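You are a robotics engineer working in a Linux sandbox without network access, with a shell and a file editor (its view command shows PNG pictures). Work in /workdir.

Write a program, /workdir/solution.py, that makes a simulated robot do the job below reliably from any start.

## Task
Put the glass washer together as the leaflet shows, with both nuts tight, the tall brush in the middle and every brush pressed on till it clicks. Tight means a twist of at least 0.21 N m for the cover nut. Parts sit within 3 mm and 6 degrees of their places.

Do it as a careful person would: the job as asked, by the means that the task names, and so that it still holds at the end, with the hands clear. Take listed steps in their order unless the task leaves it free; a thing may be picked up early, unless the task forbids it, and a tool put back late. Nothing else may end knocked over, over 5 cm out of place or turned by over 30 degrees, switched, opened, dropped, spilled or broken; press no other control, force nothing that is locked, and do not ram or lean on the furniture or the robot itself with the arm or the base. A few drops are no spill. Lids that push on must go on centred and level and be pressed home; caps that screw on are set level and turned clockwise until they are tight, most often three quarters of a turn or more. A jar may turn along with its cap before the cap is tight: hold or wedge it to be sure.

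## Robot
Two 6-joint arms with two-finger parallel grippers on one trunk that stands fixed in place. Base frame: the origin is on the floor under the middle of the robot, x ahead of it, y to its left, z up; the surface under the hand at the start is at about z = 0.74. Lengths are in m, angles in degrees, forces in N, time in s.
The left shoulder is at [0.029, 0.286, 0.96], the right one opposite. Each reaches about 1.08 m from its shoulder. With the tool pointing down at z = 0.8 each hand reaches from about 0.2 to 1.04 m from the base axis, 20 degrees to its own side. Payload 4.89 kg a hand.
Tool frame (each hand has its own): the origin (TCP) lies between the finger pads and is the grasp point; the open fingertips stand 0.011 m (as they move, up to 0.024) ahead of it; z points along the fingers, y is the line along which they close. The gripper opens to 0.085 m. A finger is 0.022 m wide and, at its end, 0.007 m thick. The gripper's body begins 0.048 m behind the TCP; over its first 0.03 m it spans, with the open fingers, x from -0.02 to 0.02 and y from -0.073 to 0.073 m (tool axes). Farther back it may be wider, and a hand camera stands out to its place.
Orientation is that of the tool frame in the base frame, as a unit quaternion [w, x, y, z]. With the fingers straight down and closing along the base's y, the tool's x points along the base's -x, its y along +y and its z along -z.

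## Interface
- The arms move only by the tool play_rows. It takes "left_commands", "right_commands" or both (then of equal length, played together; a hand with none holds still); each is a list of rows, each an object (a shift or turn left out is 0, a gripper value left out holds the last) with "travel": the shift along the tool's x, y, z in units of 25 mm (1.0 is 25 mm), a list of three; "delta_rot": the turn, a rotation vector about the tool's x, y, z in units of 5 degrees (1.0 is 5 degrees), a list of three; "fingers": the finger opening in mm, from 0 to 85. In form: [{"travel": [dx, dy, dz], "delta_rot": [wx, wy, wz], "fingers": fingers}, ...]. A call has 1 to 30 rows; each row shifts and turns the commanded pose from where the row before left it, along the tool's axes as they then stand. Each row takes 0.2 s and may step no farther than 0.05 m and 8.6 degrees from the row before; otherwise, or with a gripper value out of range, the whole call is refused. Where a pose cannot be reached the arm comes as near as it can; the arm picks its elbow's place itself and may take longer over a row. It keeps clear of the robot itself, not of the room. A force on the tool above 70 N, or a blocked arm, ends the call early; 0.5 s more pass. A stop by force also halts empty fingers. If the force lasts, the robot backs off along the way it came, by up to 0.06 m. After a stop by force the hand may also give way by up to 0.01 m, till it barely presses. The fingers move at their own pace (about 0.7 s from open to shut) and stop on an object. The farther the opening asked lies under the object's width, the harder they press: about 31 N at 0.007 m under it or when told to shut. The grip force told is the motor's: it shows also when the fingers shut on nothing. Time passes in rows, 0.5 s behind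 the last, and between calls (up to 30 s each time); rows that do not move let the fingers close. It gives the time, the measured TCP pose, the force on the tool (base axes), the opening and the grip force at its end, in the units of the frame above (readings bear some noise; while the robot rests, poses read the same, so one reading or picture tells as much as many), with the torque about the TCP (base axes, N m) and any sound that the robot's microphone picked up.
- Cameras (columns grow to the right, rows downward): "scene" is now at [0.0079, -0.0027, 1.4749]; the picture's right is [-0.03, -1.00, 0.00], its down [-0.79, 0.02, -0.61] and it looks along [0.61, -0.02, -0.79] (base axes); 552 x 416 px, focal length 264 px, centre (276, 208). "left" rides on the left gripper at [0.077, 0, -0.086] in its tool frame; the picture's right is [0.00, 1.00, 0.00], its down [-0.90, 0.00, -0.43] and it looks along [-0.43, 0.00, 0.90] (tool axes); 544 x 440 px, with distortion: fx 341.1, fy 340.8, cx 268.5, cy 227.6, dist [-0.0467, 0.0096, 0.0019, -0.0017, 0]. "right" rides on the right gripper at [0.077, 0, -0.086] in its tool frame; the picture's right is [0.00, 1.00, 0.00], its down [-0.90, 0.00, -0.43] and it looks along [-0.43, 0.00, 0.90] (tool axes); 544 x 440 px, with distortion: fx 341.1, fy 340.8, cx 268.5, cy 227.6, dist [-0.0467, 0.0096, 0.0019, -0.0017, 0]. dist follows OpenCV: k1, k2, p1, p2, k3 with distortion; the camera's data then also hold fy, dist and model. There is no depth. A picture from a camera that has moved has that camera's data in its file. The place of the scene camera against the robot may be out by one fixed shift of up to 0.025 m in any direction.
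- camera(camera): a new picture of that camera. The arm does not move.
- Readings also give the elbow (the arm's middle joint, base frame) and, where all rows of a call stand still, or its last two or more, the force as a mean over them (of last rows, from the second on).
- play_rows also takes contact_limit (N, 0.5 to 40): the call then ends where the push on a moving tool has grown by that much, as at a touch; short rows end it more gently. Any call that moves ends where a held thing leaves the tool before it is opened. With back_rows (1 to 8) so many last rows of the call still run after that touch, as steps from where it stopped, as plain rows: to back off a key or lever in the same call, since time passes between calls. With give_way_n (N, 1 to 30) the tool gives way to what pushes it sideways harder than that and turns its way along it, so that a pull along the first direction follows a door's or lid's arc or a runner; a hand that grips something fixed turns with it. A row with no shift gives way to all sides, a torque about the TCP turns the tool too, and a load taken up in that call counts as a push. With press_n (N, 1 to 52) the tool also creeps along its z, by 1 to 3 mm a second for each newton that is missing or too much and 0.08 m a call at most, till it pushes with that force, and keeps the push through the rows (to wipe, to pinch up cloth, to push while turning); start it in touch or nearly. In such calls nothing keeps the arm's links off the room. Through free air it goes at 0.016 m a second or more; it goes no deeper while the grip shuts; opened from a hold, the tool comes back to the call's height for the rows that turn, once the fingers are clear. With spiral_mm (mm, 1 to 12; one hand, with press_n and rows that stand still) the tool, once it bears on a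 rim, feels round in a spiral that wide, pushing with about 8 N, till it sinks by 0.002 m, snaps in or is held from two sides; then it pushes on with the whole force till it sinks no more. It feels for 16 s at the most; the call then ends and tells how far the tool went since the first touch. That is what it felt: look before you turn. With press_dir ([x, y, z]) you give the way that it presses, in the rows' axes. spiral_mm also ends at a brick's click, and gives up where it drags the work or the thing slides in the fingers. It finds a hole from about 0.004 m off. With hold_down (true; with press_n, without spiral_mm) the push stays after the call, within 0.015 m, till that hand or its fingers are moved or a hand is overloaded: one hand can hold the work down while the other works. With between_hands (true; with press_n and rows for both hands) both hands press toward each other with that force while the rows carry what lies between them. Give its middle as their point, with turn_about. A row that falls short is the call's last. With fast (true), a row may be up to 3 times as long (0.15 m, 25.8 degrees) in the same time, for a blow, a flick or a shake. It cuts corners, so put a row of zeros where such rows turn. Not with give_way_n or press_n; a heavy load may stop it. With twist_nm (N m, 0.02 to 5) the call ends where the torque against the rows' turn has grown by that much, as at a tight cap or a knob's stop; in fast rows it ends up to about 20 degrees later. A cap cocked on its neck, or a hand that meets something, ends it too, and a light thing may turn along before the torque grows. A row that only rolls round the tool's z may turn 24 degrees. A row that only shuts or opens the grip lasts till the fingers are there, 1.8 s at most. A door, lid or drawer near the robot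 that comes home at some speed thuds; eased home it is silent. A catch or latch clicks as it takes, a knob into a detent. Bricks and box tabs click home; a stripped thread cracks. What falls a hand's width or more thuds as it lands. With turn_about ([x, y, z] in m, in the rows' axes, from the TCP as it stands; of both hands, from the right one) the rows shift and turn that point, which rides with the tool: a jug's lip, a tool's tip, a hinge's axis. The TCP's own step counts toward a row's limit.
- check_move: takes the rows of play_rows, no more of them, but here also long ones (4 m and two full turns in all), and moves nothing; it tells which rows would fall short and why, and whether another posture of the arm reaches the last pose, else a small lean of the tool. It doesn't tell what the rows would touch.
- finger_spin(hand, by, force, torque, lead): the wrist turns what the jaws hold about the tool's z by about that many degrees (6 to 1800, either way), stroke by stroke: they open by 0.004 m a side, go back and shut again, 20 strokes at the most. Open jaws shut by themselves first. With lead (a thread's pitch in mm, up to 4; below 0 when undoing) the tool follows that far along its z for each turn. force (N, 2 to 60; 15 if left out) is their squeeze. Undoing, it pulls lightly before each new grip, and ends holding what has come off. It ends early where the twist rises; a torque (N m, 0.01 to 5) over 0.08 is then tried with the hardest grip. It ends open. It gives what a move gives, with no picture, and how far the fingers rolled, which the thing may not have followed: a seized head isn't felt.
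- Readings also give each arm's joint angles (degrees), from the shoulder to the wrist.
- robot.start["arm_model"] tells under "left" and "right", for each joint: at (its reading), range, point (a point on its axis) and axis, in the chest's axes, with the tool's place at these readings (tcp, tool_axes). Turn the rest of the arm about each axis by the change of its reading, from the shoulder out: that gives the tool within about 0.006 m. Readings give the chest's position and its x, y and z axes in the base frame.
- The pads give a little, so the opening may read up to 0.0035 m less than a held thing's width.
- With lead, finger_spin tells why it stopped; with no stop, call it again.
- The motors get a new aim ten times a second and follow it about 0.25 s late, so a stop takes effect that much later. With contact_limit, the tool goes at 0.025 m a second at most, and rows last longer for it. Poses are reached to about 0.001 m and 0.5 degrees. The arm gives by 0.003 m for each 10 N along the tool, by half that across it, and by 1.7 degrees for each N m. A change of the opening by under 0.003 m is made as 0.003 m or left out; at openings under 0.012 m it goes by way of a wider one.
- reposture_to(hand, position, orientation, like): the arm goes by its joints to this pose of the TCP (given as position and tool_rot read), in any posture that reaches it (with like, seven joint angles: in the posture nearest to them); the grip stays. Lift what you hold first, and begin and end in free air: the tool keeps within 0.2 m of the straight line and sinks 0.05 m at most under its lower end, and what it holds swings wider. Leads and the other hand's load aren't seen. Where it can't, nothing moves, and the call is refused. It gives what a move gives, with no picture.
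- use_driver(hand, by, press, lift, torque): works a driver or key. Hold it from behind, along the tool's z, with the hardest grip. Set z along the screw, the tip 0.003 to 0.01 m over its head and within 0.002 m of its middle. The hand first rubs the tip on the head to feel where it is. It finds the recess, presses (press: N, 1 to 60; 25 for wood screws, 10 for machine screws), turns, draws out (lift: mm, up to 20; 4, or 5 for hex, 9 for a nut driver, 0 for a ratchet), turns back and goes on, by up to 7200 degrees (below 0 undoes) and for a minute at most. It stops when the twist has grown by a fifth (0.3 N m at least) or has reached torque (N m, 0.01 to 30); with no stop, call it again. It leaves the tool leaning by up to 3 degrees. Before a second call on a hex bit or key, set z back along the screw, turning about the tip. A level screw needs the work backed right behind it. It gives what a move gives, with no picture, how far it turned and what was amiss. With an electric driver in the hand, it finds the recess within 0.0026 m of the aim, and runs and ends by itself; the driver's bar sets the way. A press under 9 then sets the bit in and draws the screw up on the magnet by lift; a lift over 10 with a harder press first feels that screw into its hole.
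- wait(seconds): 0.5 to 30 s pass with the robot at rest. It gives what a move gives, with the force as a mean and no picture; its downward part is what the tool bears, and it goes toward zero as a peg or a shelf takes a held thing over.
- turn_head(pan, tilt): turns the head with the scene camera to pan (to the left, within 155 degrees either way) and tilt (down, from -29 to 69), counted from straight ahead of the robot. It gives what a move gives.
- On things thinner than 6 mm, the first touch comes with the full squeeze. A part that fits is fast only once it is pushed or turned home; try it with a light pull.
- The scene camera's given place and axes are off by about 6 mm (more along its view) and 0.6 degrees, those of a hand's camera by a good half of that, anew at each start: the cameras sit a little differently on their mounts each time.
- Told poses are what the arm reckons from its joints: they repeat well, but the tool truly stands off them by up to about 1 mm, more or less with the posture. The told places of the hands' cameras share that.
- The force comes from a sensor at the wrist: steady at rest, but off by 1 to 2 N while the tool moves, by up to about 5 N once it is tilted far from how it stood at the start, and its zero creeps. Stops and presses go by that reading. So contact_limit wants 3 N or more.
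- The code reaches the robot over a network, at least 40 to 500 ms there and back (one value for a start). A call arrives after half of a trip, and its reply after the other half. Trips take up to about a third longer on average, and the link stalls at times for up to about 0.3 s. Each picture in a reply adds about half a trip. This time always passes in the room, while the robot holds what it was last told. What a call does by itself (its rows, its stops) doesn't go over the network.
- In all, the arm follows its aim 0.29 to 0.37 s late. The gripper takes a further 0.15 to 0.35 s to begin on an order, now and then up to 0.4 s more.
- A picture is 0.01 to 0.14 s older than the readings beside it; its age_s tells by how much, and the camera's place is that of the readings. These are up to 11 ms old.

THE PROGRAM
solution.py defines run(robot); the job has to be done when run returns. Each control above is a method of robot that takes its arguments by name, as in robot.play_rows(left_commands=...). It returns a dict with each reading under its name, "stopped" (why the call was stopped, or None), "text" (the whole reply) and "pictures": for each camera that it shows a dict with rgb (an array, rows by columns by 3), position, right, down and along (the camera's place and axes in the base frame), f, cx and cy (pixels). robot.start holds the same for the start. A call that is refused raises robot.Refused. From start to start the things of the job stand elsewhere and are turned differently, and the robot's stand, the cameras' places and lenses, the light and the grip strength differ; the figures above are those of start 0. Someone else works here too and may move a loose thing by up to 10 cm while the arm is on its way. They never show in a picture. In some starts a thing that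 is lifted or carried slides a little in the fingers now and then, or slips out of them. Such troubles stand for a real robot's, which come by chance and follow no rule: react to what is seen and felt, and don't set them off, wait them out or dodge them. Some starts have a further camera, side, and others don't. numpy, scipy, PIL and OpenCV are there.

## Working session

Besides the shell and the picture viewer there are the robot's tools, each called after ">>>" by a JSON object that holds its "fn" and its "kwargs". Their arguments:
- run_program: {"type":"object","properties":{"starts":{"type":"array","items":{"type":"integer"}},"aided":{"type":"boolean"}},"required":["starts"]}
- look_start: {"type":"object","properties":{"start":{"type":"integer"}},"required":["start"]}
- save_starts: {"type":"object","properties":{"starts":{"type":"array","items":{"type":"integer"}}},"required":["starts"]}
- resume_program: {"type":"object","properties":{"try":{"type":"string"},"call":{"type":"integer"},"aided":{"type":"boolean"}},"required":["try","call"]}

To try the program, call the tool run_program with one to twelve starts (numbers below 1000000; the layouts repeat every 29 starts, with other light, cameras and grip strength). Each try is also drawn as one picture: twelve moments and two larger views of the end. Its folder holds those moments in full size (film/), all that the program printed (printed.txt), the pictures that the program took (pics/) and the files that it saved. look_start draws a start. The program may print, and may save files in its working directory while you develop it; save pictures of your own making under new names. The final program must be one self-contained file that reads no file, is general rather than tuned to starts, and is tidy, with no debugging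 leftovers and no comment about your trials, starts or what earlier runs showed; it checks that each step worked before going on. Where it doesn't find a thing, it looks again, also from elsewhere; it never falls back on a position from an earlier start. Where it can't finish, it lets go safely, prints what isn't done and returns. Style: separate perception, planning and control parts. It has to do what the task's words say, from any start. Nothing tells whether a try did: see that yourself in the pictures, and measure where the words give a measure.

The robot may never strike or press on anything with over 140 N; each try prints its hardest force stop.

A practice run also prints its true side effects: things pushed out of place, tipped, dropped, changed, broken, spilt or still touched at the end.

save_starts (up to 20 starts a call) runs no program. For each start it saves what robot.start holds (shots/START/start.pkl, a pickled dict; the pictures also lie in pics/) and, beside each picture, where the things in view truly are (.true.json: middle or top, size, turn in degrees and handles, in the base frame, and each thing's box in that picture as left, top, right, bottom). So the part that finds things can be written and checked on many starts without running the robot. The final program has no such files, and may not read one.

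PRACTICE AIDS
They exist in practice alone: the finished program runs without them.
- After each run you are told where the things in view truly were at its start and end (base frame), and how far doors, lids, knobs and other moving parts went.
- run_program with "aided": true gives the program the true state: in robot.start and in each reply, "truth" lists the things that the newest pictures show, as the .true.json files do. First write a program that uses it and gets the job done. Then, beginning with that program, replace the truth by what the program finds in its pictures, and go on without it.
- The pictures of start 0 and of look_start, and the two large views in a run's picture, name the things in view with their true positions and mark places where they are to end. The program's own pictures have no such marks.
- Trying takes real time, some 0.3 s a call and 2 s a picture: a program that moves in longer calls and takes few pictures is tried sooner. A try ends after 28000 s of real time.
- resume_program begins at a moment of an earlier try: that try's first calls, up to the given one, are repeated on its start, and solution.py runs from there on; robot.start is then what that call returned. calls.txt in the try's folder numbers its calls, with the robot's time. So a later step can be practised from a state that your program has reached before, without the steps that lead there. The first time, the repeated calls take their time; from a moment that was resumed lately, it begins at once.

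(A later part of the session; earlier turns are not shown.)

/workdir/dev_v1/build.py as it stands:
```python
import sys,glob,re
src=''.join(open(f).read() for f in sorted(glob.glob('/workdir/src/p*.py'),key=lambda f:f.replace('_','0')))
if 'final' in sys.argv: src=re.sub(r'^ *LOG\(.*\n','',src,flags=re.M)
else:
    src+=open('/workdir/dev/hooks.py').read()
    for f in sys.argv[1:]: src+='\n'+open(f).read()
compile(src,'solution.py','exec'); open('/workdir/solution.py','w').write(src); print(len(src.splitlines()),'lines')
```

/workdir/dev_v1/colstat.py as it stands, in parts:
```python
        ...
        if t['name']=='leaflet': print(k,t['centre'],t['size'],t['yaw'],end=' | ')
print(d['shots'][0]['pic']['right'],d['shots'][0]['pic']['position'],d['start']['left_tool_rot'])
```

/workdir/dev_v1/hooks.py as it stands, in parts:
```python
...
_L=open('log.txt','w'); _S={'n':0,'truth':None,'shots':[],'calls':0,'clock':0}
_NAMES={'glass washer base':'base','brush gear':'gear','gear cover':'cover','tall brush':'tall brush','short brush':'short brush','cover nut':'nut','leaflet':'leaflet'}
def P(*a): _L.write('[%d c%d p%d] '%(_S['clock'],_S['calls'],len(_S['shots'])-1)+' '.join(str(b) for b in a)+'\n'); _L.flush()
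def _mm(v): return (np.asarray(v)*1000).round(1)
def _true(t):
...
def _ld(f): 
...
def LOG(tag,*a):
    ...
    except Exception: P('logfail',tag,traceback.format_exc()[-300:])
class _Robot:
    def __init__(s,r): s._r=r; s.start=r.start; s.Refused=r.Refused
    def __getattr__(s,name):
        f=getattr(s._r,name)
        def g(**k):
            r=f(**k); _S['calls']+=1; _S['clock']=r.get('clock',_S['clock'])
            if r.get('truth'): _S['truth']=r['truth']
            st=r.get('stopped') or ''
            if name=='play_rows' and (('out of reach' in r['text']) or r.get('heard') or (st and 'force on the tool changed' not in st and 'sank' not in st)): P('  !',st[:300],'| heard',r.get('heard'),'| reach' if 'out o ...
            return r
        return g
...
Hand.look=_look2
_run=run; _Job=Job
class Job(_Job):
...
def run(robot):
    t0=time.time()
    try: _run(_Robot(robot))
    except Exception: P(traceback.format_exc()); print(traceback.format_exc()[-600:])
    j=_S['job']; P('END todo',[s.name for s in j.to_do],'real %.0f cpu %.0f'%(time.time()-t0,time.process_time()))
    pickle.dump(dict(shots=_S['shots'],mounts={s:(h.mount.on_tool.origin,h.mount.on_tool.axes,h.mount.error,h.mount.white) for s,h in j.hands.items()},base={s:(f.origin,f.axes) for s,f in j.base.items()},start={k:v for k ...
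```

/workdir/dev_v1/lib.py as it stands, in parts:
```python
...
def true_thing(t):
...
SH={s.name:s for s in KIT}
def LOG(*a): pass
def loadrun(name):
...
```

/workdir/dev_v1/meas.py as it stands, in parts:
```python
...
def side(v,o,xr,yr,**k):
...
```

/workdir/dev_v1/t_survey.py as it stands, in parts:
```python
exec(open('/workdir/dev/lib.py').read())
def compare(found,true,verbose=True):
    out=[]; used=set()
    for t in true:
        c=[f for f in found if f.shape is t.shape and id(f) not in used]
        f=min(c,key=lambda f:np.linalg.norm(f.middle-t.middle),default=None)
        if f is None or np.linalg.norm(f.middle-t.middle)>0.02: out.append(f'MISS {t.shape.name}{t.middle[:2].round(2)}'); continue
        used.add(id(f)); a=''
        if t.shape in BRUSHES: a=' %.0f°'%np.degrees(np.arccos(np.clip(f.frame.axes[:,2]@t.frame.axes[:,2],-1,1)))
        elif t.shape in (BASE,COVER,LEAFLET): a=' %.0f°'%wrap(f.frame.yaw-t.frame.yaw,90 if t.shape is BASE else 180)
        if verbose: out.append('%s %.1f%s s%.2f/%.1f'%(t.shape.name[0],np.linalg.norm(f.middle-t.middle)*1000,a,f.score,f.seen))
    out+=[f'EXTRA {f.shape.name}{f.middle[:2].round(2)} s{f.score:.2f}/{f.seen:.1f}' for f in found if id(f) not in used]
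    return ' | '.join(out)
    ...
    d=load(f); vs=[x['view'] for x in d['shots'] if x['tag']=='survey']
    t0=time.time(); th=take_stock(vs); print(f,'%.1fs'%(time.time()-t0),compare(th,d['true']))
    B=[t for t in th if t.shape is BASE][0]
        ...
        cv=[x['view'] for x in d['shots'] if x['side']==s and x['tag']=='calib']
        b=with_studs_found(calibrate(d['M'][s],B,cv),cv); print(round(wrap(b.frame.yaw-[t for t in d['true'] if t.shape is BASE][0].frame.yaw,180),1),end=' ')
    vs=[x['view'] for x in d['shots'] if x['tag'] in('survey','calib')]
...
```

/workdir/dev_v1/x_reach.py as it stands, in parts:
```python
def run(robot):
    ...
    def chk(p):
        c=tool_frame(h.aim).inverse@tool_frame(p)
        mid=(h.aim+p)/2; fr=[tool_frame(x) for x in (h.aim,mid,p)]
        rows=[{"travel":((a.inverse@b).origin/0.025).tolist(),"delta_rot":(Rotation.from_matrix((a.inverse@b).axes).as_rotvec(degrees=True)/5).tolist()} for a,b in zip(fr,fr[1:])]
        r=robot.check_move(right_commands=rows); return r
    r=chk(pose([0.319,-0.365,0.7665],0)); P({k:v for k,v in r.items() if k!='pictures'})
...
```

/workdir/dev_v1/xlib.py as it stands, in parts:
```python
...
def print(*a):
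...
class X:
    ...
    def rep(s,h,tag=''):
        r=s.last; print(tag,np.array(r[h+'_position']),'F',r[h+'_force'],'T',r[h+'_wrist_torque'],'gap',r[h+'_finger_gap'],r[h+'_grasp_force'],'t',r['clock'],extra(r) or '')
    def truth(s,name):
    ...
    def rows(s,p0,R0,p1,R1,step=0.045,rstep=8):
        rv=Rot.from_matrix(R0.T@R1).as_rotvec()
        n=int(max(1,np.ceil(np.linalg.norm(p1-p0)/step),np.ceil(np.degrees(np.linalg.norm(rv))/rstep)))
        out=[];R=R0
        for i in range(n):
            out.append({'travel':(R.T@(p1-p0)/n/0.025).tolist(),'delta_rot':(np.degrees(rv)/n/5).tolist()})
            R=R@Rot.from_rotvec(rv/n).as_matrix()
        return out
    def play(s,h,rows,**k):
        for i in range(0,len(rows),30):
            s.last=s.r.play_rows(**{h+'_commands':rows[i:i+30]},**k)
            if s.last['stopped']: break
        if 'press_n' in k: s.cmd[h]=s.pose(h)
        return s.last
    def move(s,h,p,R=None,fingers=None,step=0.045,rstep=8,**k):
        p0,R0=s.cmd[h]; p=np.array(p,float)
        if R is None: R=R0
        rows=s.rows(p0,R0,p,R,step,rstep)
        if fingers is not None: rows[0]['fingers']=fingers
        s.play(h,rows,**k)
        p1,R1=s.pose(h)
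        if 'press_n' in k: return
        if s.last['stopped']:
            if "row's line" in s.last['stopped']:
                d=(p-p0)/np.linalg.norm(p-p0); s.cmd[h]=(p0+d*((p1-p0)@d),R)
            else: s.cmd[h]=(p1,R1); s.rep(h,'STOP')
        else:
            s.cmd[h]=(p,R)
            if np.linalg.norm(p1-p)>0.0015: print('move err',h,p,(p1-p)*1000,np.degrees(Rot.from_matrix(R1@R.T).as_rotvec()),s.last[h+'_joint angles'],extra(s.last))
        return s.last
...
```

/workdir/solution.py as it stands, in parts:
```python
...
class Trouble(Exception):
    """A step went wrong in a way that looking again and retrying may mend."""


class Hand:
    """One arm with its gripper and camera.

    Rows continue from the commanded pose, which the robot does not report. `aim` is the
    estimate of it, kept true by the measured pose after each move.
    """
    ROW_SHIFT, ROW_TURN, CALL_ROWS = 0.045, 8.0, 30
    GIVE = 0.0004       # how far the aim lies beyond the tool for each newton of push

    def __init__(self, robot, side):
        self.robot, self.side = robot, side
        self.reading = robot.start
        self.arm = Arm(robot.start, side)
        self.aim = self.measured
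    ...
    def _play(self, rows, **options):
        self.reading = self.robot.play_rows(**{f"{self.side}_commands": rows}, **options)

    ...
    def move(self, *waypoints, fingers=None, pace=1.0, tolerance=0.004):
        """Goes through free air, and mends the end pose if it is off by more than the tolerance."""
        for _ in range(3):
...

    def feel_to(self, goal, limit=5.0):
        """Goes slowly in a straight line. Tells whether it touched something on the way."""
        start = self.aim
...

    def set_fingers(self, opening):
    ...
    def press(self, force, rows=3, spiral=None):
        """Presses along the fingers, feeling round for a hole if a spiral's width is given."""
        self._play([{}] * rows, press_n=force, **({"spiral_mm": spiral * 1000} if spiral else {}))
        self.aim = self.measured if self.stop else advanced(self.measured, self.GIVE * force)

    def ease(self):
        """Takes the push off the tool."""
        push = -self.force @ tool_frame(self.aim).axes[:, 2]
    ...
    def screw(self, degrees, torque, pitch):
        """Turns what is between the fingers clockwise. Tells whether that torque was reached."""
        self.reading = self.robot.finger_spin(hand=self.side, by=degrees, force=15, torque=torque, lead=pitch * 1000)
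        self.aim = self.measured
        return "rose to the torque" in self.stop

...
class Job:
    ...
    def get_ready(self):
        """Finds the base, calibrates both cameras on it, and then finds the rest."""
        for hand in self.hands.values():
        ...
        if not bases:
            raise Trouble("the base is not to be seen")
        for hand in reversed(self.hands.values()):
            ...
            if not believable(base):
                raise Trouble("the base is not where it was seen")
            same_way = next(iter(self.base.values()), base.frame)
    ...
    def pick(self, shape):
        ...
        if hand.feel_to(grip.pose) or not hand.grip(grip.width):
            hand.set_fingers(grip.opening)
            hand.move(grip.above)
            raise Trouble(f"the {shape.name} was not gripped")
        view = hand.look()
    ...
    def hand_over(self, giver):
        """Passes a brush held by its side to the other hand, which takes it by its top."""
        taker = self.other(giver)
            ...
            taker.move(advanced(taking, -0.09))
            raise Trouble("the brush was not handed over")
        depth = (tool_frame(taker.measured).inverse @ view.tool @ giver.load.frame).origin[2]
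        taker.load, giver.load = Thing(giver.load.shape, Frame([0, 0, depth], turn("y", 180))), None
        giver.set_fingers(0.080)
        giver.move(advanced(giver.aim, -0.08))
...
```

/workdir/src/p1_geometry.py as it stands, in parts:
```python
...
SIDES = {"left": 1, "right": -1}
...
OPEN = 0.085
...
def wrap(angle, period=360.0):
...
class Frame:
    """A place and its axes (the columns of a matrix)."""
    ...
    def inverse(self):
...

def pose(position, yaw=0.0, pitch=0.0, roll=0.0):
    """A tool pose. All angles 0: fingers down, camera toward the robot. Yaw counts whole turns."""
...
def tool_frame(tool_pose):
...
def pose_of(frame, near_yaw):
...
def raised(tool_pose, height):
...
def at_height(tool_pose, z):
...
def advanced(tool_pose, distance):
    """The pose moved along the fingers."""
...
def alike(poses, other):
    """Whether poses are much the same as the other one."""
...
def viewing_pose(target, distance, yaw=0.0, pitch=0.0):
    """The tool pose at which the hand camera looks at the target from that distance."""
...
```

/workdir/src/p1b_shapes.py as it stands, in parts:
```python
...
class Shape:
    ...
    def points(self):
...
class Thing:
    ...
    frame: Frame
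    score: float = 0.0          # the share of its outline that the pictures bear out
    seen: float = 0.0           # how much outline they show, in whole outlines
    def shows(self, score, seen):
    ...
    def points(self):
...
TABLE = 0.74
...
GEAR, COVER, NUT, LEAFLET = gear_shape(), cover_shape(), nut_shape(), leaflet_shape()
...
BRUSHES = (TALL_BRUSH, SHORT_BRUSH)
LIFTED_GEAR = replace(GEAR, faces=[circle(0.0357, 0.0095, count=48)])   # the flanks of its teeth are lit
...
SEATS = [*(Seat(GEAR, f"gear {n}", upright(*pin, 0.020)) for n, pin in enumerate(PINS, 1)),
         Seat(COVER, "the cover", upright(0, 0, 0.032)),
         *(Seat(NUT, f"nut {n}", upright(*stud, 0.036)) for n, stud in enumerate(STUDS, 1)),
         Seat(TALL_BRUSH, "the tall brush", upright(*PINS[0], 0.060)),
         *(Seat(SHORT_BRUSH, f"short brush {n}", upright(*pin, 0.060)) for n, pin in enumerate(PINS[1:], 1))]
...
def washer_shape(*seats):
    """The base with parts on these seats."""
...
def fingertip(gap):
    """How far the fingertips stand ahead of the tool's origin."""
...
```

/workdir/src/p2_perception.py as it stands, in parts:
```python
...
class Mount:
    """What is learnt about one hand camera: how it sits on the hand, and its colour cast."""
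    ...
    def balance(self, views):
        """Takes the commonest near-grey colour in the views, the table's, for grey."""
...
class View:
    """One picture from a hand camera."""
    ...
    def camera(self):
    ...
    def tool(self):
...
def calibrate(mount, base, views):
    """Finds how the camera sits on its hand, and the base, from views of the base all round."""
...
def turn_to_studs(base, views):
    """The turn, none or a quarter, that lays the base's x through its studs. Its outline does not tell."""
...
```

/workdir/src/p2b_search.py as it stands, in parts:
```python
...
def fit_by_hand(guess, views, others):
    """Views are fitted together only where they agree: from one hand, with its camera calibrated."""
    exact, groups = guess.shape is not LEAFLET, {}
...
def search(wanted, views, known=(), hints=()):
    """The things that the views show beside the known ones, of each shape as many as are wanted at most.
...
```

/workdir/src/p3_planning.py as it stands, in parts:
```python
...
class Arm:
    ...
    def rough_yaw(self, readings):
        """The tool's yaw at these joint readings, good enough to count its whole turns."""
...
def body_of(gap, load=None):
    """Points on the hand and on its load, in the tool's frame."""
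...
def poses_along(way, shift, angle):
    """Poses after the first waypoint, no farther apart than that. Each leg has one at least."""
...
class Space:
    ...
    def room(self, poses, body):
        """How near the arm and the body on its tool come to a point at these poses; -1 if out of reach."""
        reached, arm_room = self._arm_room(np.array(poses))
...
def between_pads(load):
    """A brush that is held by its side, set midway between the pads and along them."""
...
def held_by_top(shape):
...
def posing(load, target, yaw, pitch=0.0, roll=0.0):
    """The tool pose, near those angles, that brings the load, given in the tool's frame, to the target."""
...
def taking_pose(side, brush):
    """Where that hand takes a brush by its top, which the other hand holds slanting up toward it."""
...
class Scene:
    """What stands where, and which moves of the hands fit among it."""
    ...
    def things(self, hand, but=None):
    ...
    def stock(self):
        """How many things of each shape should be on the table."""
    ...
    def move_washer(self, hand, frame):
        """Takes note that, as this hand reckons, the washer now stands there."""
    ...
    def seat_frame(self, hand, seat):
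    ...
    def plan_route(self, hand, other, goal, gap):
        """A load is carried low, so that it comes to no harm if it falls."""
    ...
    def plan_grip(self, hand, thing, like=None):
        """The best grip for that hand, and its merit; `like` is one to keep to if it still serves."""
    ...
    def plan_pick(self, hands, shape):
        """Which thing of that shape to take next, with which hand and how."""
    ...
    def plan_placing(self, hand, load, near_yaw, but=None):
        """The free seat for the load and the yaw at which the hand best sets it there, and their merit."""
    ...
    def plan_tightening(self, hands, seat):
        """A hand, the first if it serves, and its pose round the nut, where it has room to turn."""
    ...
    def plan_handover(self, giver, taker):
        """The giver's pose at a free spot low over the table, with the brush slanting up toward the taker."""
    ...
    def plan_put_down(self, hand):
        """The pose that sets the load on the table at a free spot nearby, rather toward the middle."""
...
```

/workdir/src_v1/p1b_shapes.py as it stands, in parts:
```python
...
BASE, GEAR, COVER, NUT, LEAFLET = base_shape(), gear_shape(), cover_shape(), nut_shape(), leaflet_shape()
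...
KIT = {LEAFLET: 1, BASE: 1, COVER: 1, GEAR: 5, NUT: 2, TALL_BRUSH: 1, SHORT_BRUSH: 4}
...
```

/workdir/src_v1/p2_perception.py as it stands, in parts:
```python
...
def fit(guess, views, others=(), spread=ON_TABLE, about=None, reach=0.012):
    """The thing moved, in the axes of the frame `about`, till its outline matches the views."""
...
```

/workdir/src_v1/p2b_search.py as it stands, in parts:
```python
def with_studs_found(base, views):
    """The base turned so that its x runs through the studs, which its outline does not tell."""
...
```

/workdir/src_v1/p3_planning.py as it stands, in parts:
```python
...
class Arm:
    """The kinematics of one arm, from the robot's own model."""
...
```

```bash
cd /workdir
cat > src/p4_control.py <<'EOF'


# ======================================================================================
# Control
# ======================================================================================

class Trouble(Exception):
    """A step went wrong in a way that looking again and retrying may mend."""


class Link:
    """The robot's calls, with its newest readings and the sounds heard so far."""

    def __init__(self, robot):
        self.robot, self.readings, self.sounds = robot, dict(robot.start), ""

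    def call(self, name, **arguments):
        try:
            reply = getattr(self.robot, name)(**arguments)
        except self.robot.Refused as refusal:
            raise Trouble(f"the robot refused a call: {refusal}") from None
        self.readings.update(reply)
        self.sounds += str(reply.get("heard") or "")
        return reply


class Hand:
    """One arm with its gripper and camera.

    Rows continue from the commanded pose, which the robot does not report. `aim` is the
    estimate of it, kept true by the measured pose after each move.
    """
    ROW_SHIFT, ROW_TURN, CALL_ROWS = 0.045, 8.0, 30
    GIVE = 0.0004       # how far the aim lies beyond the tool for each newton of push

    def __init__(self, link, side):
        self.link, self.side = link, side
        self.arm = Arm(link.readings, side)
        self.aim = self.measured
        self.mount = Mount(link.readings["pictures"][side], tool_frame(self.aim))
        self.load = None        # the thing held, in the tool's frame

    def _reading(self, name):
        return self.link.readings[f"{self.side}_{name}"]

    @property
    def measured(self):
        w, x, y, z = self._reading("tool_rot")
        frame = Frame(self._reading("position"), Rotation.from_quat([x, y, z, w]).as_matrix())
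        return pose_of(frame, self.arm.rough_yaw(self._reading("joint angles")))

    @property
    def gap(self):
        return self._reading("finger_gap")

    @property
    def squeezes(self):
        return self._reading("grasp_force") > 8

    def holds(self, shape):
        return self.squeezes and -0.004 < self.gap - HANDLING[shape].width < 0.003

    def look(self):
        return View(self.link.call("camera", camera=self.side)["pictures"][self.side], self.mount, self.gap)

    def _rows(self, poses):
        frames = [tool_frame(p) for p in [self.aim, *poses]]
        changes = [before.inverse @ after for before, after in zip(frames, frames[1:])]
        return [{"travel": (change.origin / 0.025).tolist(),
                 "delta_rot": (Rotation.from_matrix(change.axes).as_rotvec(degrees=True) / 5).tolist()}
                for change in changes]

    def _play(self, rows, **options):
        """Tells why the rows ended early, or nothing if they did not."""
        reply = self.link.call("play_rows", **{f"{self.side}_commands": rows}, **options)
        stop = reply["stopped"] or ("out of reach" if "out of reach" in reply["text"] else "")
        if stop:
            self.aim = self.measured
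        return stop

    def _follow(self, waypoints, fingers=None, **options):
        """Plays the way through the waypoints, gently with a load. Tells why it ended early, if it did."""
        pace = 0.55 if self.load else 1.0
        poses = poses_along([self.aim, *waypoints], self.ROW_SHIFT * pace, self.ROW_TURN * pace)
        for first in range(0, len(poses), self.CALL_ROWS):
            part = poses[first:first + self.CALL_ROWS]
            rows = self._rows(part)
            if fingers is not None and first == 0:
                rows[0]["fingers"] = fingers * 1000
            stop = self._play(rows, **options)
            if stop == "out of reach":
                self.arm.refused.append(part[-1])
            if stop:
                return stop
            self.aim = part[-1]
        return ""

    def reaches(self, *waypoints):
        """Asks the robot whether the way is in reach, and remembers where it is not."""
        poses = poses_along([self.aim, *waypoints], 0.03, 15)
        poses = poses[::-int(np.ceil(len(poses) / self.CALL_ROWS))][::-1]
        reply = self.link.call("check_move", **{f"{self.side}_commands": self._rows(poses)})
        short = re.search(r"would fall short\D*(\d+)", reply["text"])
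        if short:
            self.arm.refused.append(poses[int(short[1]) - 1])
        return not short

    def move(self, *waypoints, fingers=None, tolerance=0.004):
        """Goes through free air, and mends the end pose if it is off by more than the tolerance."""
        for _ in range(3):
            stop = self._follow(waypoints, fingers)
            if stop:
                raise Trouble(f"the {self.side} hand did not get there: {stop}")
            if self.load and not self.holds(self.load.shape):
                raise Trouble(f"the {self.load.shape.name} has slipped in the {self.side} hand")
            error = self.measured - self.aim
            shift, angle = np.linalg.norm(error[:3]), np.abs(error[3:]).max()
            self.aim = self.aim + error * np.repeat([1 if shift > 0.0013 else 0.35, 1 if angle > 0.7 else 0.35], 3)
            if shift < tolerance and angle < 0.7:
                return
            waypoints, fingers = waypoints[-1:], None

    def feel_to(self, goal, limit=5.0):
        """Goes slowly in a straight line. Tells whether it touched something on the way."""
        start = self.aim
        stop = self._follow([goal], contact_limit=limit)
        if "force on the tool changed" in stop:
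            way = goal - start
            self.aim = start + way * np.dot(self.measured[:3] - start[:3], way[:3]) / np.dot(way[:3], way[:3])
        elif stop:
            raise Trouble(f"the {self.side} hand was stopped: {stop}")
        return bool(stop)

    def back_out(self, distance):
        """Draws back along the fingers, as far as it can."""
        self._follow([advanced(self.aim, -distance)])

    def rise_to(self, z):
        """Goes straight up to that height, as far as it can."""
        if self.aim[2] < z:
            self._follow([at_height(self.aim, z)])

    def open(self, gap):
        self.load = None
        self._play([{"fingers": min(gap, OPEN) * 1000}])

    def grip(self, shape):
        """Shuts the fingers firmly on a thing of that shape. Tells whether they hold it."""
        self.open(HANDLING[shape].width - 0.010)
        return self.holds(shape)

    def press(self, force, rows=3, spiral=None):
        """Presses along the fingers, feeling round for a hole if a spiral's width is given, and eases off."""
        if not self._play([{}] * rows, press_n=force, **({"spiral_mm": spiral * 1000} if spiral else {})):
            self.aim = advanced(self.measured, self.GIVE * force)
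        self.ease()

    def ease(self):
        """Takes the push off the tool."""
        push = -np.dot(self._reading("force"), tool_frame(self.aim).axes[:, 2])
        if push > 2:
            self.back_out(self.GIVE * (push - 1))

    def screw(self, degrees, torque, pitch):
        """Turns what is between the fingers, clockwise for positive degrees. Tells whether it got that tight."""
        lead = np.sign(degrees) * pitch * 1000
        stop = self.link.call("finger_spin", hand=self.side, by=degrees, force=15, torque=torque, lead=lead)["stopped"] or ""
        self.aim = self.measured
        if "nothing" in stop:
            raise Trouble(f"the {self.side} hand has nothing to turn")
        return "rose to the torque" in stop
EOF
cat > src/p5_job.py <<'EOF'


# ======================================================================================
# The job
# ======================================================================================

class Job:
    TRIES = 5
    NUT_TORQUE, NUT_PITCH = 0.32, 0.00125
    SURVEYS = [((0.40, 0.66), (0.44, 0.14), 0), ((0.30, 0.53, 0.74), (0.56, 0.30, 0.02), 0),
               ((0.36, 0.62), (0.50, 0.22, -0.06), -50)]        # the camera's x and y, the hand's yaw

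    def __init__(self, robot):
        self.link = Link(robot)
        self.hands = [Hand(self.link, side) for side in SIDES]  # the one at work comes first
        self.scene = Scene()
        self.to_do = list(SEATS)
        self.ready = False

    # --- moving about ----------------------------------------------------------------

    def other(self, hand):
        return next(other for other in self.hands if other is not hand)

    def go(self, hand, goal, fingers=None, tolerance=0.004):
        """Moves a hand by a clear way that is in reach. Tells whether there is one."""
        for _ in range(4):
            way = self.scene.plan_route(hand, self.other(hand), goal, max(hand.gap, fingers or 0))
            if way is None:
                break
            if hand.reaches(*way):
                hand.move(*way, fingers=fingers, tolerance=tolerance)
                return True
        return False

    def park(self, hand):
        homes = [pose([x, y * SIDES[hand.side], 1.10]) for x, y in ((0.40, 0.62), (0.48, 0.58), (0.55, 0.62))]
        if not alike(homes, hand.aim).any() and not any(self.go(hand, home, tolerance=0.01) for home in homes):
            raise Trouble(f"the {hand.side} hand cannot get out of the way")

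    def set_to_work(self, hand):
        self.hands = [hand, self.other(hand)]
        self.park(self.hands[1])

    def travel(self, hand, goal, fingers=None):
        self.set_to_work(hand)
        if not self.go(hand, goal, fingers):
            raise Trouble(f"the {hand.side} hand finds no clear way")

    def views_from(self, hand, *places):
        """A picture from each place, which is a list of poses, if one of these is free."""
        self.set_to_work(hand)
        space = self.scene.space(hand)
        return [hand.look() for poses in places
                if any(space.room([p], body_of(OPEN)) > 0.02 and self.go(hand, p, OPEN, 0.01) for p in poses)]

    # --- finding things --------------------------------------------------------------

    def survey(self, xs, ys, yaw):
        views = []
        for hand in list(self.hands):
            sign = SIDES[hand.side]
            spots = [(x, y * sign, 1.18) for row, y in enumerate(ys) for x in xs[::(-1) ** row]]
            views += self.views_from(hand, *([viewing_pose(spot, 0, yaw * sign, -15)] for spot in spots))
        return views

    def take_stock(self, views):
        """Finds everything anew in the views, and looks from further places while anything is missing."""
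        scene = self.scene
        hints = scene.things(self.hands[0])
        found = [thing for thing in hints if thing.shape is LEAFLET]
        for survey in [None, *self.SURVEYS[1:]]:
            missing = scene.stock() - Counter(thing.shape for thing in found)
            if missing:
                found += search(missing, self.survey(*survey) if survey else views, found, hints)
        LOG("stock", self, found)
        scene.loose = [thing for thing in found if thing.shape is not scene.washer_shape()]
        if len(scene.loose) == len(found):
            raise Trouble("the base is not to be seen")
        washer = next(thing for thing in found if thing not in scene.loose)
        scene.move_washer(self.hands[0], washer.frame)

    def view_washer(self, hand, *angles):
        """Pictures of the washer from nearby, one for each yaw and pitch."""
        middle = self.scene.base[hand.side]([0, 0, 0.03])
        return self.views_from(hand, *([viewing_pose(middle, distance, yaw, pitch) for distance in (0.26, 0.30, 0.34, 0.40)]
                                       for yaw, pitch in angles))

    def get_ready(self):
        """Finds the base, calibrates both cameras on it, and then finds the rest."""
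        scene = self.scene
        for hand in self.hands:
            hand.rise_to(1.08)
        views = self.survey(*self.SURVEYS[0])
        for hand in self.hands:
            hand.mount.balance([view for view in views if view.mount is hand.mount])
        self.take_stock(views)
        bases, close = {}, []
        for hand in list(self.hands):
            sign = SIDES[hand.side]
            around = self.view_washer(hand, (70 * sign, 0), (0, -25), (0, 15), (-70 * sign, 10), (-140 * sign, -10))
            base = calibrate(hand.mount, scene.washer(hand), around)
            LOG("calibrated", hand, base)
            if not base.shows(0.85, 1.2):
                raise Trouble("the base is not where it was seen")
            bases[hand.side] = base.frame
            close += around
        self.take_stock(views + close)
        quarter = turn_to_studs(base, close)
        scene.base = {side: frame @ quarter for side, frame in bases.items()}
        self.ready = True

    def inspect(self, seat=None):
        """Sees where the washer stands now, and that this seat has its part. Brushes are felt instead."""
        scene, first, missed = self.scene, self.hands[0], 0
        for hand, yaw in [(first, first.aim[3]), (first, 50), (first, -50), (self.other(first), 0)]:
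            for view in self.view_washer(hand, (yaw, 0)):
                washer = fit(scene.washer(hand), [view], scene.loose)
                LOG("washer", hand, self, washer)
                if washer.shows(0.65, 0.25):
                    scene.move_washer(hand, washer.frame)
                    if seat is None or seat.shape in BRUSHES:
                        return
                    part = fit(Thing(seat.shape, scene.seat_frame(hand, seat)), [view], reach=0.005)
                    LOG("part", hand, self, seat, part)
                    if part.shows(0.45, 0.25):
                        return
                    missed += 1
        if missed:
            scene.filled.remove(seat)
        raise Trouble(f"{seat.name} is not in its place" if missed else "the base is not where it was")

    # --- taking ----------------------------------------------------------------------

    def close_in(self, hand, thing, grip):
        """Hovers over the thing till the grip planned and the thing as seen from there agree."""
        for _ in range(4):
            self.travel(hand, grip.above, grip.opening)
            seen = fit(thing, [hand.look()], self.scene.things(hand, thing))
            LOG("pre", hand, thing, seen, grip)
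            if not seen.shows(0.6, 0.2):
                raise Trouble(f"the {thing.shape.name} is not where it was seen")
            thing.frame, planned = seen.frame, grip
            grip = self.scene.plan_grip(hand, thing, planned)[0]
            if grip is None:
                break
            if np.abs(grip.pose - planned.pose) @ [1, 1, 0, 0.0005, 0.001, 0.001] < 0.008 and grip.opening == planned.opening:
                return grip
        raise Trouble(f"the {thing.shape.name} cannot be gripped")

    def pick(self, shape):
        """Takes up a thing of that shape. Returns the hand that has it."""
        plan = self.scene.plan_pick(self.hands, shape)
        if plan is None:
            raise Trouble(f"no {shape.name} is to be seen within reach")
        thing, hand, grip = plan
        self.scene.failed.append(grip.pose)
        grip = self.close_in(hand, thing, grip)
        hand.move(advanced(grip.above, 0.01), tolerance=0.001)
        if not hand.reaches(grip.pose) or hand.feel_to(grip.pose) or not hand.grip(shape):
            raise Trouble(f"the {shape.name} was not gripped")
        view = hand.look()
        seen = fit(thing, [view], self.scene.things(hand, thing), reach=0.006)
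        LOG("gripped", hand, thing, seen, view)
        if seen.score < 0.45:
            raise Trouble(f"the {shape.name} is not between the fingers as it should be")
        load = Thing(shape, view.tool.inverse @ seen.frame)
        hand.load = between_pads(load) if load.lies else load
        self.scene.loose.remove(thing)
        self.scene.failed.pop()
        hand.move(raised(hand.aim, 0.025))
        return hand

    def check_load(self, hand):
        """Sees how the load sits in the fingers now. Returns the picture."""
        view, load = hand.look(), hand.load
        guess = Thing(LIFTED_GEAR if load.shape is GEAR else load.shape, view.tool @ load.frame)
        seen = fit(guess, [view], spread=SIDE_PLAY if load.lies else HANDLING[load.shape].play, about=view.tool)
        LOG("held", hand, guess, seen, view)
        if seen.score < 0.45:
            raise Trouble(f"the {load.shape.name} does not sit in the fingers as it should")
        frame = view.tool.inverse @ seen.frame
        if load.shape is not GEAR or np.linalg.norm((frame.origin - load.frame.origin) / [0.0018, 0.0018, 0.003]) > 1:
            hand.load = Thing(load.shape, frame)
        return view

    def hand_over(self, giver):
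        """Passes a brush held by its side to the other hand, which takes it by its top."""
        taker, shape = self.other(giver), giver.load.shape
        gap, approach = Scene.HANDOVER_GAP, Scene.HANDOVER_APPROACH
        giving = self.scene.plan_handover(giver, taker)
        if giving is None:
            raise Trouble("there is no room to hand the brush over")
        self.travel(giver, giving)

        def taking():
            return taking_pose(taker.side, Thing(shape, tool_frame(giver.measured) @ giver.load.frame))
        if not self.go(taker, advanced(taking(), -approach), gap):
            raise Trouble(f"the {taker.side} hand finds no way to the brush")
        self.check_load(giver)
        taker.move(advanced(taking(), 0.01 - approach), tolerance=0.001)
        if taker.feel_to(taking()) or not taker.grip(shape):
            raise Trouble("the brush was not handed over")
        taker.load = held_by_top(shape)
        giver.open(gap)
        giver.move(advanced(giver.aim, -approach))
        return taker

    # --- putting on ------------------------------------------------------------------

    def hover(self, hand, seat, yaw):
        """Brings the load right over its seat. Returns the pose at which it would be seated."""
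        scene, entry = self.scene, HANDLING[seat.shape].entry
        self.travel(hand, raised(posing(hand.load, scene.seat_frame(hand, seat), yaw), entry + 0.015))
        view = self.check_load(hand)
        washer = fit(scene.washer(hand), [view], [*scene.loose, Thing(seat.shape, view.tool @ hand.load.frame)], reach=0.006)
        LOG("base", hand, self, washer)
        if washer.seen > 0.08 and washer.score < 0.4:
            raise Trouble("the base is not where it was")
        seated = posing(hand.load, scene.seat_frame(hand, seat), yaw)
        hand.move(raised(seated, entry + 0.010), tolerance=0.0006)
        return seated

    @staticmethod
    def slide_on(hand, seated):
        """Lowers the load, feeling for its pin, stud or shaft if it bears on it. Tells whether it went on."""
        rest, spirals = seated[2] + HANDLING[hand.load.shape].rest, 0
        for _ in range(6):
            if not hand.feel_to(at_height(hand.aim, seated[2] - 0.012)):
                return False
            LOG("touch", hand, seated)
            before = hand.measured[2]
            if before < rest:
                return True
            hand.press(8)
            LOG("push", hand, seated)
            if hand.measured[2] > max(before - 0.002, rest):
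                if spirals == 2:
                    return False
                hand.press(8, spiral=0.005)
                LOG("spiral", hand, seated)
                spirals += 1
        return False

    def click(self, hand):
        """Presses a brush on till it clicks. Tells whether it did, or else holds against a light pull."""
        for force in (22, 30, 38):
            hand.press(force, rows=6)
            LOG("press", hand)
            if "snap" in self.link.sounds:
                return True
        return hand.feel_to(raised(hand.aim, 0.006), limit=4)

    def put_on(self, shape):
        """Fetches a part of that shape and leaves it on a seat, which is returned."""
        hand = self.pick(shape)
        if hand.load.lies:
            hand = self.hand_over(hand)
        plan = self.scene.plan_placing(hand, hand.load, hand.aim[3])[0]
        if plan is None:
            raise Trouble(f"there is no room to put the {shape.name} on")
        seat, yaw = plan
        for _ in range(3):
            seated = self.hover(hand, seat, yaw)
            self.link.sounds = ""
            if self.slide_on(hand, seated) and (shape not in BRUSHES or self.click(hand)):
                hand.ease()
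                hand.open(HANDLING[shape].release)
                self.scene.filled.append(seat)
                hand.move(raised(hand.aim, 0.06))
                return seat
            hand.move(at_height(hand.aim, seated[2] + HANDLING[shape].entry + 0.015))
        raise Trouble(f"{seat.name} does not go on")

    def get_round(self, hand, spot):
        hand.move(raised(spot, 0.035), fingers=HANDLING[NUT].opening, tolerance=0.001)
        if hand.feel_to(spot):
            raise Trouble("the fingers do not get round the nut")

    def is_down(self, hand, spot, seat):
        """Feels for the top of a nut with the fingertips."""
        gap = 0.012
        down = self.scene.seat_frame(hand, seat).origin[2] + NUT.height + fingertip(gap)
        hand.move(at_height(spot, down + 0.018))
        hand.open(gap)
        touched = hand.feel_to(at_height(spot, down - 0.005))
        height = hand.measured[2] - down
        LOG("top", hand, touched, round(height * 1000, 1))
        hand.move(at_height(spot, down + 0.018))
        return touched and height < 0.003

    def tighten(self, seat):
        """Screws a nut down. One that jams before it is down is undone by a turn for the next try."""
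        plan = self.scene.plan_tightening(self.hands, seat)
        if plan is None:
            raise Trouble(f"there is no room to turn {seat.name}")
        hand, spot = plan
        self.travel(hand, raised(spot, 0.05), HANDLING[NUT].opening)
        self.get_round(hand, spot)
        for _ in range(12):
            tight = hand.screw(360, self.NUT_TORQUE, self.NUT_PITCH)
            LOG("screw", hand, spot)
            hand.move(spot, fingers=HANDLING[NUT].opening, tolerance=0.001)
            if tight and self.is_down(hand, spot, seat):
                return
            if tight:
                self.get_round(hand, spot)
                hand.screw(-360, 2 * self.NUT_TORQUE, self.NUT_PITCH)
                break
        raise Trouble(f"{seat.name} does not get tight on the cover")

    def next_step(self):
        if not self.ready:
            self.get_ready()
            return
        begun = [seat for seat in self.to_do if seat in self.scene.filled]
        seat = begun[0] if begun else self.put_on(self.to_do[0].shape)
        self.inspect(seat)
        if seat.shape is NUT:
            self.tighten(seat)
            self.inspect(seat)
        self.to_do.remove(seat)
        LOG("done", self.hands[0], seat)

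    # --- recovering ------------------------------------------------------------------

    def put_down(self, hand):
        if not hand.load.lies:
            hand.back_out(0.06)
        spot = self.scene.plan_put_down(hand)
        if spot is None:
            raise Trouble(f"there is no room to put the {hand.load.shape.name} down")
        hand.load.shape, shape = hand.load.shape, hand.load.shape
        self.travel(hand, raised(spot, 0.03))
        hand.feel_to(raised(spot, -0.012))
        hand.open(HANDLING[shape].opening)
        hand.back_out(0.06)

    def free_hands(self):
        """Draws the hands back, and sets what they still hold on the table."""
        for hand in sorted(self.hands, key=lambda hand: hand.load is not None):
            if hand.load and hand.squeezes:
                self.put_down(hand)
            elif hand.load or hand.aim[2] < 0.98:
                hand.open(hand.gap + 0.012 if hand.squeezes else hand.gap)
                hand.back_out(0.06)
            hand.rise_to(0.98)

    def recover(self):
        self.free_hands()
        if self.ready:
            self.take_stock(self.survey(*self.SURVEYS[0]))
            self.inspect()

    def assemble(self):
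        failures = 0
        while self.to_do:
            try:
                if failures:
                    self.recover()
                self.next_step()
                failures = 0
            except Trouble as trouble:
                LOG("TROUBLE", trouble)
                failures += 1
                if failures == self.TRIES:
                    raise

    def clear_away(self):
        for _ in range(2):
            with suppress(Trouble):
                self.free_hands()
        for hand in self.hands:
            with suppress(Trouble):
                self.park(hand)


def run(robot):
    job = Job(robot)
    try:
        job.assemble()
    except Trouble as trouble:
        print(f"Gave up because {trouble}. Not done: {', '.join(seat.name for seat in job.to_do)}.")
    job.clear_away()
EOF
python - <<'EOF'
p='/workdir/src/p5_job.py'; s=open(p).read()
s=s.replace("        hand.load.shape, shape = hand.load.shape, hand.load.shape\n","")
s=s.replace("hand.open(HANDLING[shape].opening)\n        hand.back_out","hand.open(HANDLING[hand.load.shape].opening)\n        hand.back_out")
open(p,'w').write(s)
EOF
```

```text
(no output)
```

```bash
cd /workdir
python - <<'EOF'
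p='/workdir/src/p4_control.py'; s=open(p).read()
s=s.replace('''    def open(self, gap):
        self.load = None
''','''    def set_fingers(self, gap):
        """Whatever they held is no longer counted as a load."""
        self.load = None
''').replace("self.open(HANDLING","self.set_fingers(HANDLING")
s=s.replace('''            if self.load and not self.holds(self.load.shape):
                raise Trouble(f"the {self.load.shape.name} has slipped in the {self.side} hand")''','''            if self.load and not self.squeezes:
                raise Trouble(f"the {self.side} hand has lost the {self.load.shape.name}")''')
open(p,'w').write(s)
p='/workdir/src/p5_job.py'; s=open(p).read()
s=s.replace("hand.open(","hand.set_fingers(").replace("giver.open(","giver.set_fingers(")
a=s.index("    def pick(self"); b=s.index("    def check_load")
s=s[:a]+'''    def take(self, hand, thing, grip):
        grip = self.close_in(hand, thing, grip)
        hand.move(advanced(grip.above, 0.01), tolerance=0.001)
        if not hand.reaches(grip.pose) or hand.feel_to(grip.pose) or not hand.grip(thing.shape):
            raise Trouble(f"the {thing.shape.name} was not gripped")
        view = hand.look()
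        seen = fit(thing, [view], self.scene.things(hand, thing), reach=0.006)
        LOG("gripped", hand, thing, seen, view)
        if seen.score < 0.45:
            raise Trouble(f"the {thing.shape.name} is not between the fingers as it should be")
        load = Thing(thing.shape, view.tool.inverse @ seen.frame)
        hand.load = between_pads(load) if load.lies else load
        self.scene.loose.remove(thing)

    def pick(self, shape):
        """Takes up a thing of that shape. Returns the hand that has it."""
        plan = self.scene.plan_pick(self.hands, shape)
        if plan is None:
            raise Trouble(f"no {shape.name} is to be seen within reach")
        thing, hand, grip = plan
        try:
            self.take(hand, thing, grip)
        except Trouble:
            self.scene.failed.append(grip.pose)
            raise
        hand.move(raised(hand.aim, 0.025))
        return hand

'''+s[b:]
s=s.replace('''        if seen.score < 0.45:
            raise Trouble(f"the {load.shape.name} does not sit''','''        if seen.score < 0.45 or not hand.holds(load.shape):
            raise Trouble(f"the {load.shape.name} does not sit''')
s=s.replace('''        hand.move(at_height(spot, down + 0.018))
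        return touched''','''        hand.move(at_height(spot, down + 0.045))
        return touched''')
s=s.replace("hand.move(raised(hand.aim, 0.06))\n                return seat","hand.move(raised(hand.aim, 0.075))\n                return seat")
open(p,'w').write(s)

p='/workdir/dev/hooks.py'; s=open(p).read()
a=s.index("def LOG("); b=s.index("class _Robot")
s=s[:a]+'''def _sc(t): return 'sc %.2f/%.2f'%(t.score,t.seen)
def LOG(tag,*a):
    try:
        h=a[0]; s=h.side[0].upper() if isinstance(h,Hand) else ''
        if tag=='pre': P(tag,s,a[1].shape.name,a[2].middle.round(3).tolist(),'moved',_mm(a[2].middle-a[1].middle)[:2],_sc(a[2]),'ang %s op %.0f'%(a[3].pose[3:].round(),a[3].opening*1000),_true(a[2]))
        elif tag=='gripped': P(tag,s,_ld(a[3].tool.inverse@a[2].frame),_sc(a[2]),'gap %.1f'%(h.gap*1000),_true(a[2]))
        elif tag=='held': P(tag,s,_ld(a[3].tool.inverse@a[2].frame),'d',_mm((a[3].tool.inverse@a[2].frame).origin-h.load.frame.origin),_sc(a[2]),'gap %.1f'%(h.gap*1000),_true(a[2]),'at',h.aim.round(2).tolist())
        elif tag in('base','washer'):
            w=a[1].scene.base[h.side]; b=a[2]; P(tag,s,_mm(b.frame.origin-w.origin)[:2],'%.2f'%wrap(b.frame.yaw-w.yaw),_sc(b))
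        elif tag=='part': P(tag,s,_mm(a[3].frame.origin-a[1].scene.seat_frame(h,a[2]).origin)[:2],_sc(a[3]))
        elif tag=='calibrated': P(tag,s,_sc(a[1]),a[1].frame.origin.round(4).tolist(),'%.2f'%a[1].frame.yaw)
        elif tag=='stock': P(tag,'missing',{k.name:v for k,v in (h.scene.stock()-Counter(t.shape for t in a[1])).items()},' '.join('%s(%.2f,%.2f)%.2f/%.1f'%(t.shape.name[0]+('^' if t.shape in BRUSHES and not t.lies else ''),*t.middle[:2],t.score,t.seen) for t in a[1]))
        elif tag in('touch','spiral','screw','push'): P(tag,s,_mm((h.measured-a[1])[:3]),(h.measured-a[1])[3:].round(1),'F',np.round(h._reading('force'),1),h.link.sounds,_S['stop'].split('): ')[-1][:40],*([h.link.readings.get('fingers rolled',''),h.link.readings.get('strokes','')] if tag=='screw' else []))
        elif tag=='press': P(tag,s,'z %.4f'%h.measured[2],'F',np.round(h._reading('force'),1),h.link.sounds)
        elif tag=='done': P(tag,s,a[1].name)
        else: P(tag,*[getattr(x,'side',x) for x in a])
    except Exception: P('logfail',tag,traceback.format_exc()[-300:])
'''+s[b:]
s=s.replace("            st=r.get('stopped') or ''\n","            st=r.get('stopped') or ''; _S['stop']=st or (_S.get('stop','') if name=='play_rows' and len(k)==1 else '')\n            if name=='check_move' and 'short' in r['text']: P('  ! check',r['text'][:220])\n")
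s=s.replace("(('out of reach' in r['text']) or r.get('heard') or","(('out of reach' in r['text']) or (r.get('heard') and r.get('heard')!='snap') or")
s=s.replace("mounts={s:(h.mount.on_tool.origin,h.mount.on_tool.axes,h.mount.error,h.mount.white) for s,h in j.hands.items()},base={s:(f.origin,f.axes) for s,f in j.base.items()}","mounts={h.side:(h.mount.on_tool.origin,h.mount.on_tool.axes,h.mount.error,h.mount.white) for h in j.hands},base={s:(f.origin,f.axes) for s,f in j.scene.base.items()}")
s=s.replace("'glass washer base':'base'","'glass washer base':'washer'")
s=s.replace("_run=run; _Job=Job","""_route=Scene.plan_route
def _route2(s,hand,other,goal,gap):
    t=time.process_time(); w=_route(s,hand,other,goal,gap); t=time.process_time()-t
    if w is None or t>3 or (hand.load and (len(w)>3 or max(p[2] for p in w)>max(goal[2],hand.aim[2])+0.03)): P('  route',hand.side,'%.1fs'%t,hand.aim.round(2)[:4].tolist(),w and [p.round(2)[:4].tolist() for p in w],'' if w else goal.round(2).tolist())
    return w
Scene.plan_route=_route2
_run=run; _Job=Job""")
open(p,'w').write(s)

p='/workdir/dev/lib.py'; s=open(p).read()
s=s.replace("NAMES={","BASE=washer_shape()\nKIT=Scene().stock()\nNAMES={")
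open(p,'w').write(s)
p='/workdir/dev/t_survey.py'; s=open(p).read()
s=s.replace("take_stock(vs)","search(KIT,vs)").replace("b=with_studs_found(calibrate(d['M'][s],B,cv),cv); print(round(wrap(b.frame.yaw-","b=calibrate(d['M'][s],B,cv); print('%.2f/%.1f'%(b.score,b.seen),round(wrap(b.frame.yaw+turn_to_studs(b,cv).yaw-")
s=s.replace("def compare(found,true,verbose=True)","def compare(found,true,verbose=False)")
open(p,'w').write(s)
EOF
python dev/build.py; python dev/t_survey.py
```

```text
1691 lines
runs/012_start12/data.pkl 3.9s 
0.95/4.7 -0.7 0.98/4.8 -0.2    CAL 8.3s 
runs/012_start15/data.pkl 3.8s 
0.95/4.8 -0.0 0.97/4.7 0.1    CAL 7.9s 
runs/012_start26/data.pkl 4.0s 
0.95/4.8 -0.8 0.98/4.7 -0.4    CAL 8.3s 
runs/012_start34/data.pkl 4.2s 
0.95/4.7 0.2 0.98/4.7 -0.3    CAL 8.0s MISS leaflet[ 0.85 -0.04]
runs/012_start4/data.pkl 3.6s 
0.93/4.7 -0.6 0.97/4.7 -0.2    CAL 7.2s 
runs/012_start9/data.pkl 3.7s 
0.94/4.7 0.4 0.97/4.8 0.4    CAL 6.7s 
```

```bash
cd /workdir
cat > dev/t_survey2.py <<'EOF'
import sys
exec(open('/workdir/dev/t_survey.py').read().split("if __name__")[0])
L=pickle.load(open('dev/layouts.pkl','rb'))
for name in sys.argv[1:]:
    d=loadrun(name); V=d['V']; n=int(name.split('start')[1])
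    T={}
    for v in V[:8]:
        for t in (v.truth or []): T[(t['name'],round(t['centre'][0],2),round(t['centre'][1],2))]=t
    true=[true_thing(t) for t in T.values()]
    t0=time.time(); th=search(KIT,V[:8]); print(name,len(th),len(true),'%.1fs'%(time.time()-t0),compare(th,true),'min',min('%.2f/%.1f%s'%(t.score,t.seen,t.shape.name[0]) for t in th),flush=True)
EOF
(python dev/t_survey2.py 015_start0 015_start4 015_start1 015_start2 015_start5 > /tmp/a.txt &
python dev/t_survey2.py 015_start6 015_start7 015_start8 015_start28 015_start13 > /tmp/b.txt; wait); cat /tmp/a.txt /tmp/b.txt
cat > dev/t_plan.py <<'EOF'
exec(open('/workdir/dev/lib.py').read())
L=pickle.load(open('dev/layouts.pkl','rb'))
class R: pass
for k in ([int(a) for a in sys.argv[1:]] or range(29)):
    r=R(); r.start=pickle.load(open(f'shots/{k}/start.pkl','rb')); j=Job(r); S=j.scene
    T=[true_thing(t) for t in L[k]]; B=[t for t in T if t.shape is BASE][0]
    S.loose=[t for t in T if t is not B]; S.base={s:B.frame for s in SIDES}
    home=lambda h:pose([0.40,0.62*SIDES[h.side],1.10])
    out=[]; t0=time.time()
    def go(h,goal,gap,tag):
        t=time.time(); w=S.plan_route(h,j.other(h),goal,gap); t=time.time()-t
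        if w is None: out.append('NOWAY '+tag)
        elif h.load:
            low=min(max((tool_frame(p)(h.load.points[::5]))[:,2].min() for p in w)-TABLE,1)
            if low>0.125: out.append('%s high %.0f'%(tag,low*1000))
        if t>4: out.append('%s %.0fs'%(tag,t))
        h.aim=goal
    for seat0 in SEATS:
        sh=seat0.shape
        for h in j.hands: h.aim=home(h); h.load=None
        if not any(t.shape is sh for t in S.loose): S.filled.append([s for s in SEATS if s.shape is sh and s not in S.filled][0]); continue
        plan=S.plan_pick(j.hands,sh)
        if plan is None: out.append('FAIL '+sh.name); S.loose.remove([t for t in S.loose if t.shape is sh][0]); S.filled.append([s for s in SEATS if s.shape is sh and s not in S.filled][0]); continue
        t,h,g=plan; go(h,g.above,g.opening,'to '+sh.name)
        room=S.space(h,t).room(g.way,body_of(g.opening)); h.load=Thing(sh,tool_frame(g.pose).inverse@t.frame); S.loose.remove(t); h.aim=raised(g.pose,0.025)
        if room<0.008 or g.pose[4:].any() or t.middle[1]*SIDES[h.side]<-0.1: out.append('%s:%s(%.2f,%.2f) %s r%.0f'%(sh.name,h.side[0],*t.middle[:2],g.pose[3:].round(),room*1000))
        if S.plan_put_down(h) is None: out.append('NOPUT '+sh.name)
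        if t.lies:
            o=j.other(h); h.load=between_pads(h.load); gv=S.plan_handover(h,o)
            if gv is None: out.append('NOHANDOVER')
            else:
                if gv[2]>0.83: out.append('ho z %.2f'%gv[2])
                go(h,gv,0.052,'give'); tk=taking_pose(o.side,Thing(sh,tool_frame(gv)@h.load.frame)); go(o,advanced(tk,-0.08),0.08,'take')
                o.aim=tk; o.load=held_by_top(sh); h.load=None; h.aim=advanced(gv,-0.08); go(h,home(h),0.08,'park')
                h=o
        pl=S.plan_placing(h,h.load,h.aim[3])[0]
        if pl is None: out.append('NOPLACE '+sh.name); S.filled.append([s for s in SEATS if s.shape is sh and s not in S.filled][0]); continue
        seat,yaw=pl; go(h,raised(posing(h.load,S.seat_frame(h,seat),yaw),HANDLING[sh].entry+0.015),HANDLING[sh].width,'put '+seat.name)
        S.filled.append(seat)
        if sh is NUT:
            p=S.plan_tightening([h,j.other(h)],seat)
            if p is None or p[0] is not h or p[1][3]!=15: out.append('tighten %s'%(p and (p[0] is h,p[1][3]),))
    print(k,'%.0fs'%(time.time()-t0),' | '.join(out),flush=True)
EOF
(OMP_NUM_THREADS=1 python dev/t_plan.py 0 1 2 3 > /tmp/a.txt 2>&1 &
OMP_NUM_THREADS=1 python dev/t_plan.py 4 28 13 6 > /tmp/b.txt 2>&1; wait); cat /tmp/a.txt /tmp/b.txt
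```

```text
015_start0 15 15 3.7s  min 0.90/1.6t
015_start4 14 15 3.7s MISS short brush[0.6  0.33] min 0.91/4.1n
015_start1 14 15 3.9s MISS tall brush[ 0.51 -0.54] | MISS short brush[ 0.59 -0.39] | EXTRA short brush[ 0.52 -0.53] s0.76/1.4 min 0.62/2.1s
015_start2 15 15 3.6s  min 0.86/2.2s
015_start5 15 15 3.9s  min 0.85/2.2s
015_start6 15 15 4.1s  min 0.78/3.6s
015_start7 15 15 3.9s  min 0.71/2.3s
015_start8 15 15 3.9s  min 0.84/2.9n
015_start28 15 15 3.7s  min 0.78/3.4w
015_start13 15 15 3.8s  min 0.76/3.0n
0 49s tighten (True, np.float64(45.0)) | ho z 0.85 | put short brush 3 high 133 | put short brush 3 7s
1 31s tighten (True, np.float64(45.0)) | tighten (True, np.float64(75.0)) | ho z 0.85
2 39s tighten (True, np.float64(60.0)) | tighten (True, np.float64(45.0)) | ho z 0.85
3 45s tighten (True, np.float64(75.0)) | tighten (True, np.float64(45.0)) | ho z 0.85 | short brush:l(0.74,0.47) [186.   0.  12.] r30 | give high 149 | short brush:r(0.72,-0.23) [177.   0.  12.] r30
4 33s tighten (True, np.float64(60.0)) | tighten (True, np.float64(45.0)) | ho z 0.85 | put short brush 3 high 200 | put short brush 3 5s
28 25s tighten (True, np.float64(60.0)) | nut:l(0.32,-0.36) [0. 0. 0.] r30 | ho z 0.85
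13 32s tighten (True, np.float64(45.0)) | tighten (True, np.float64(45.0)) | ho z 0.85
6 35s tighten (True, np.float64(60.0)) | ho z 0.85 | put short brush 1 high 133
```

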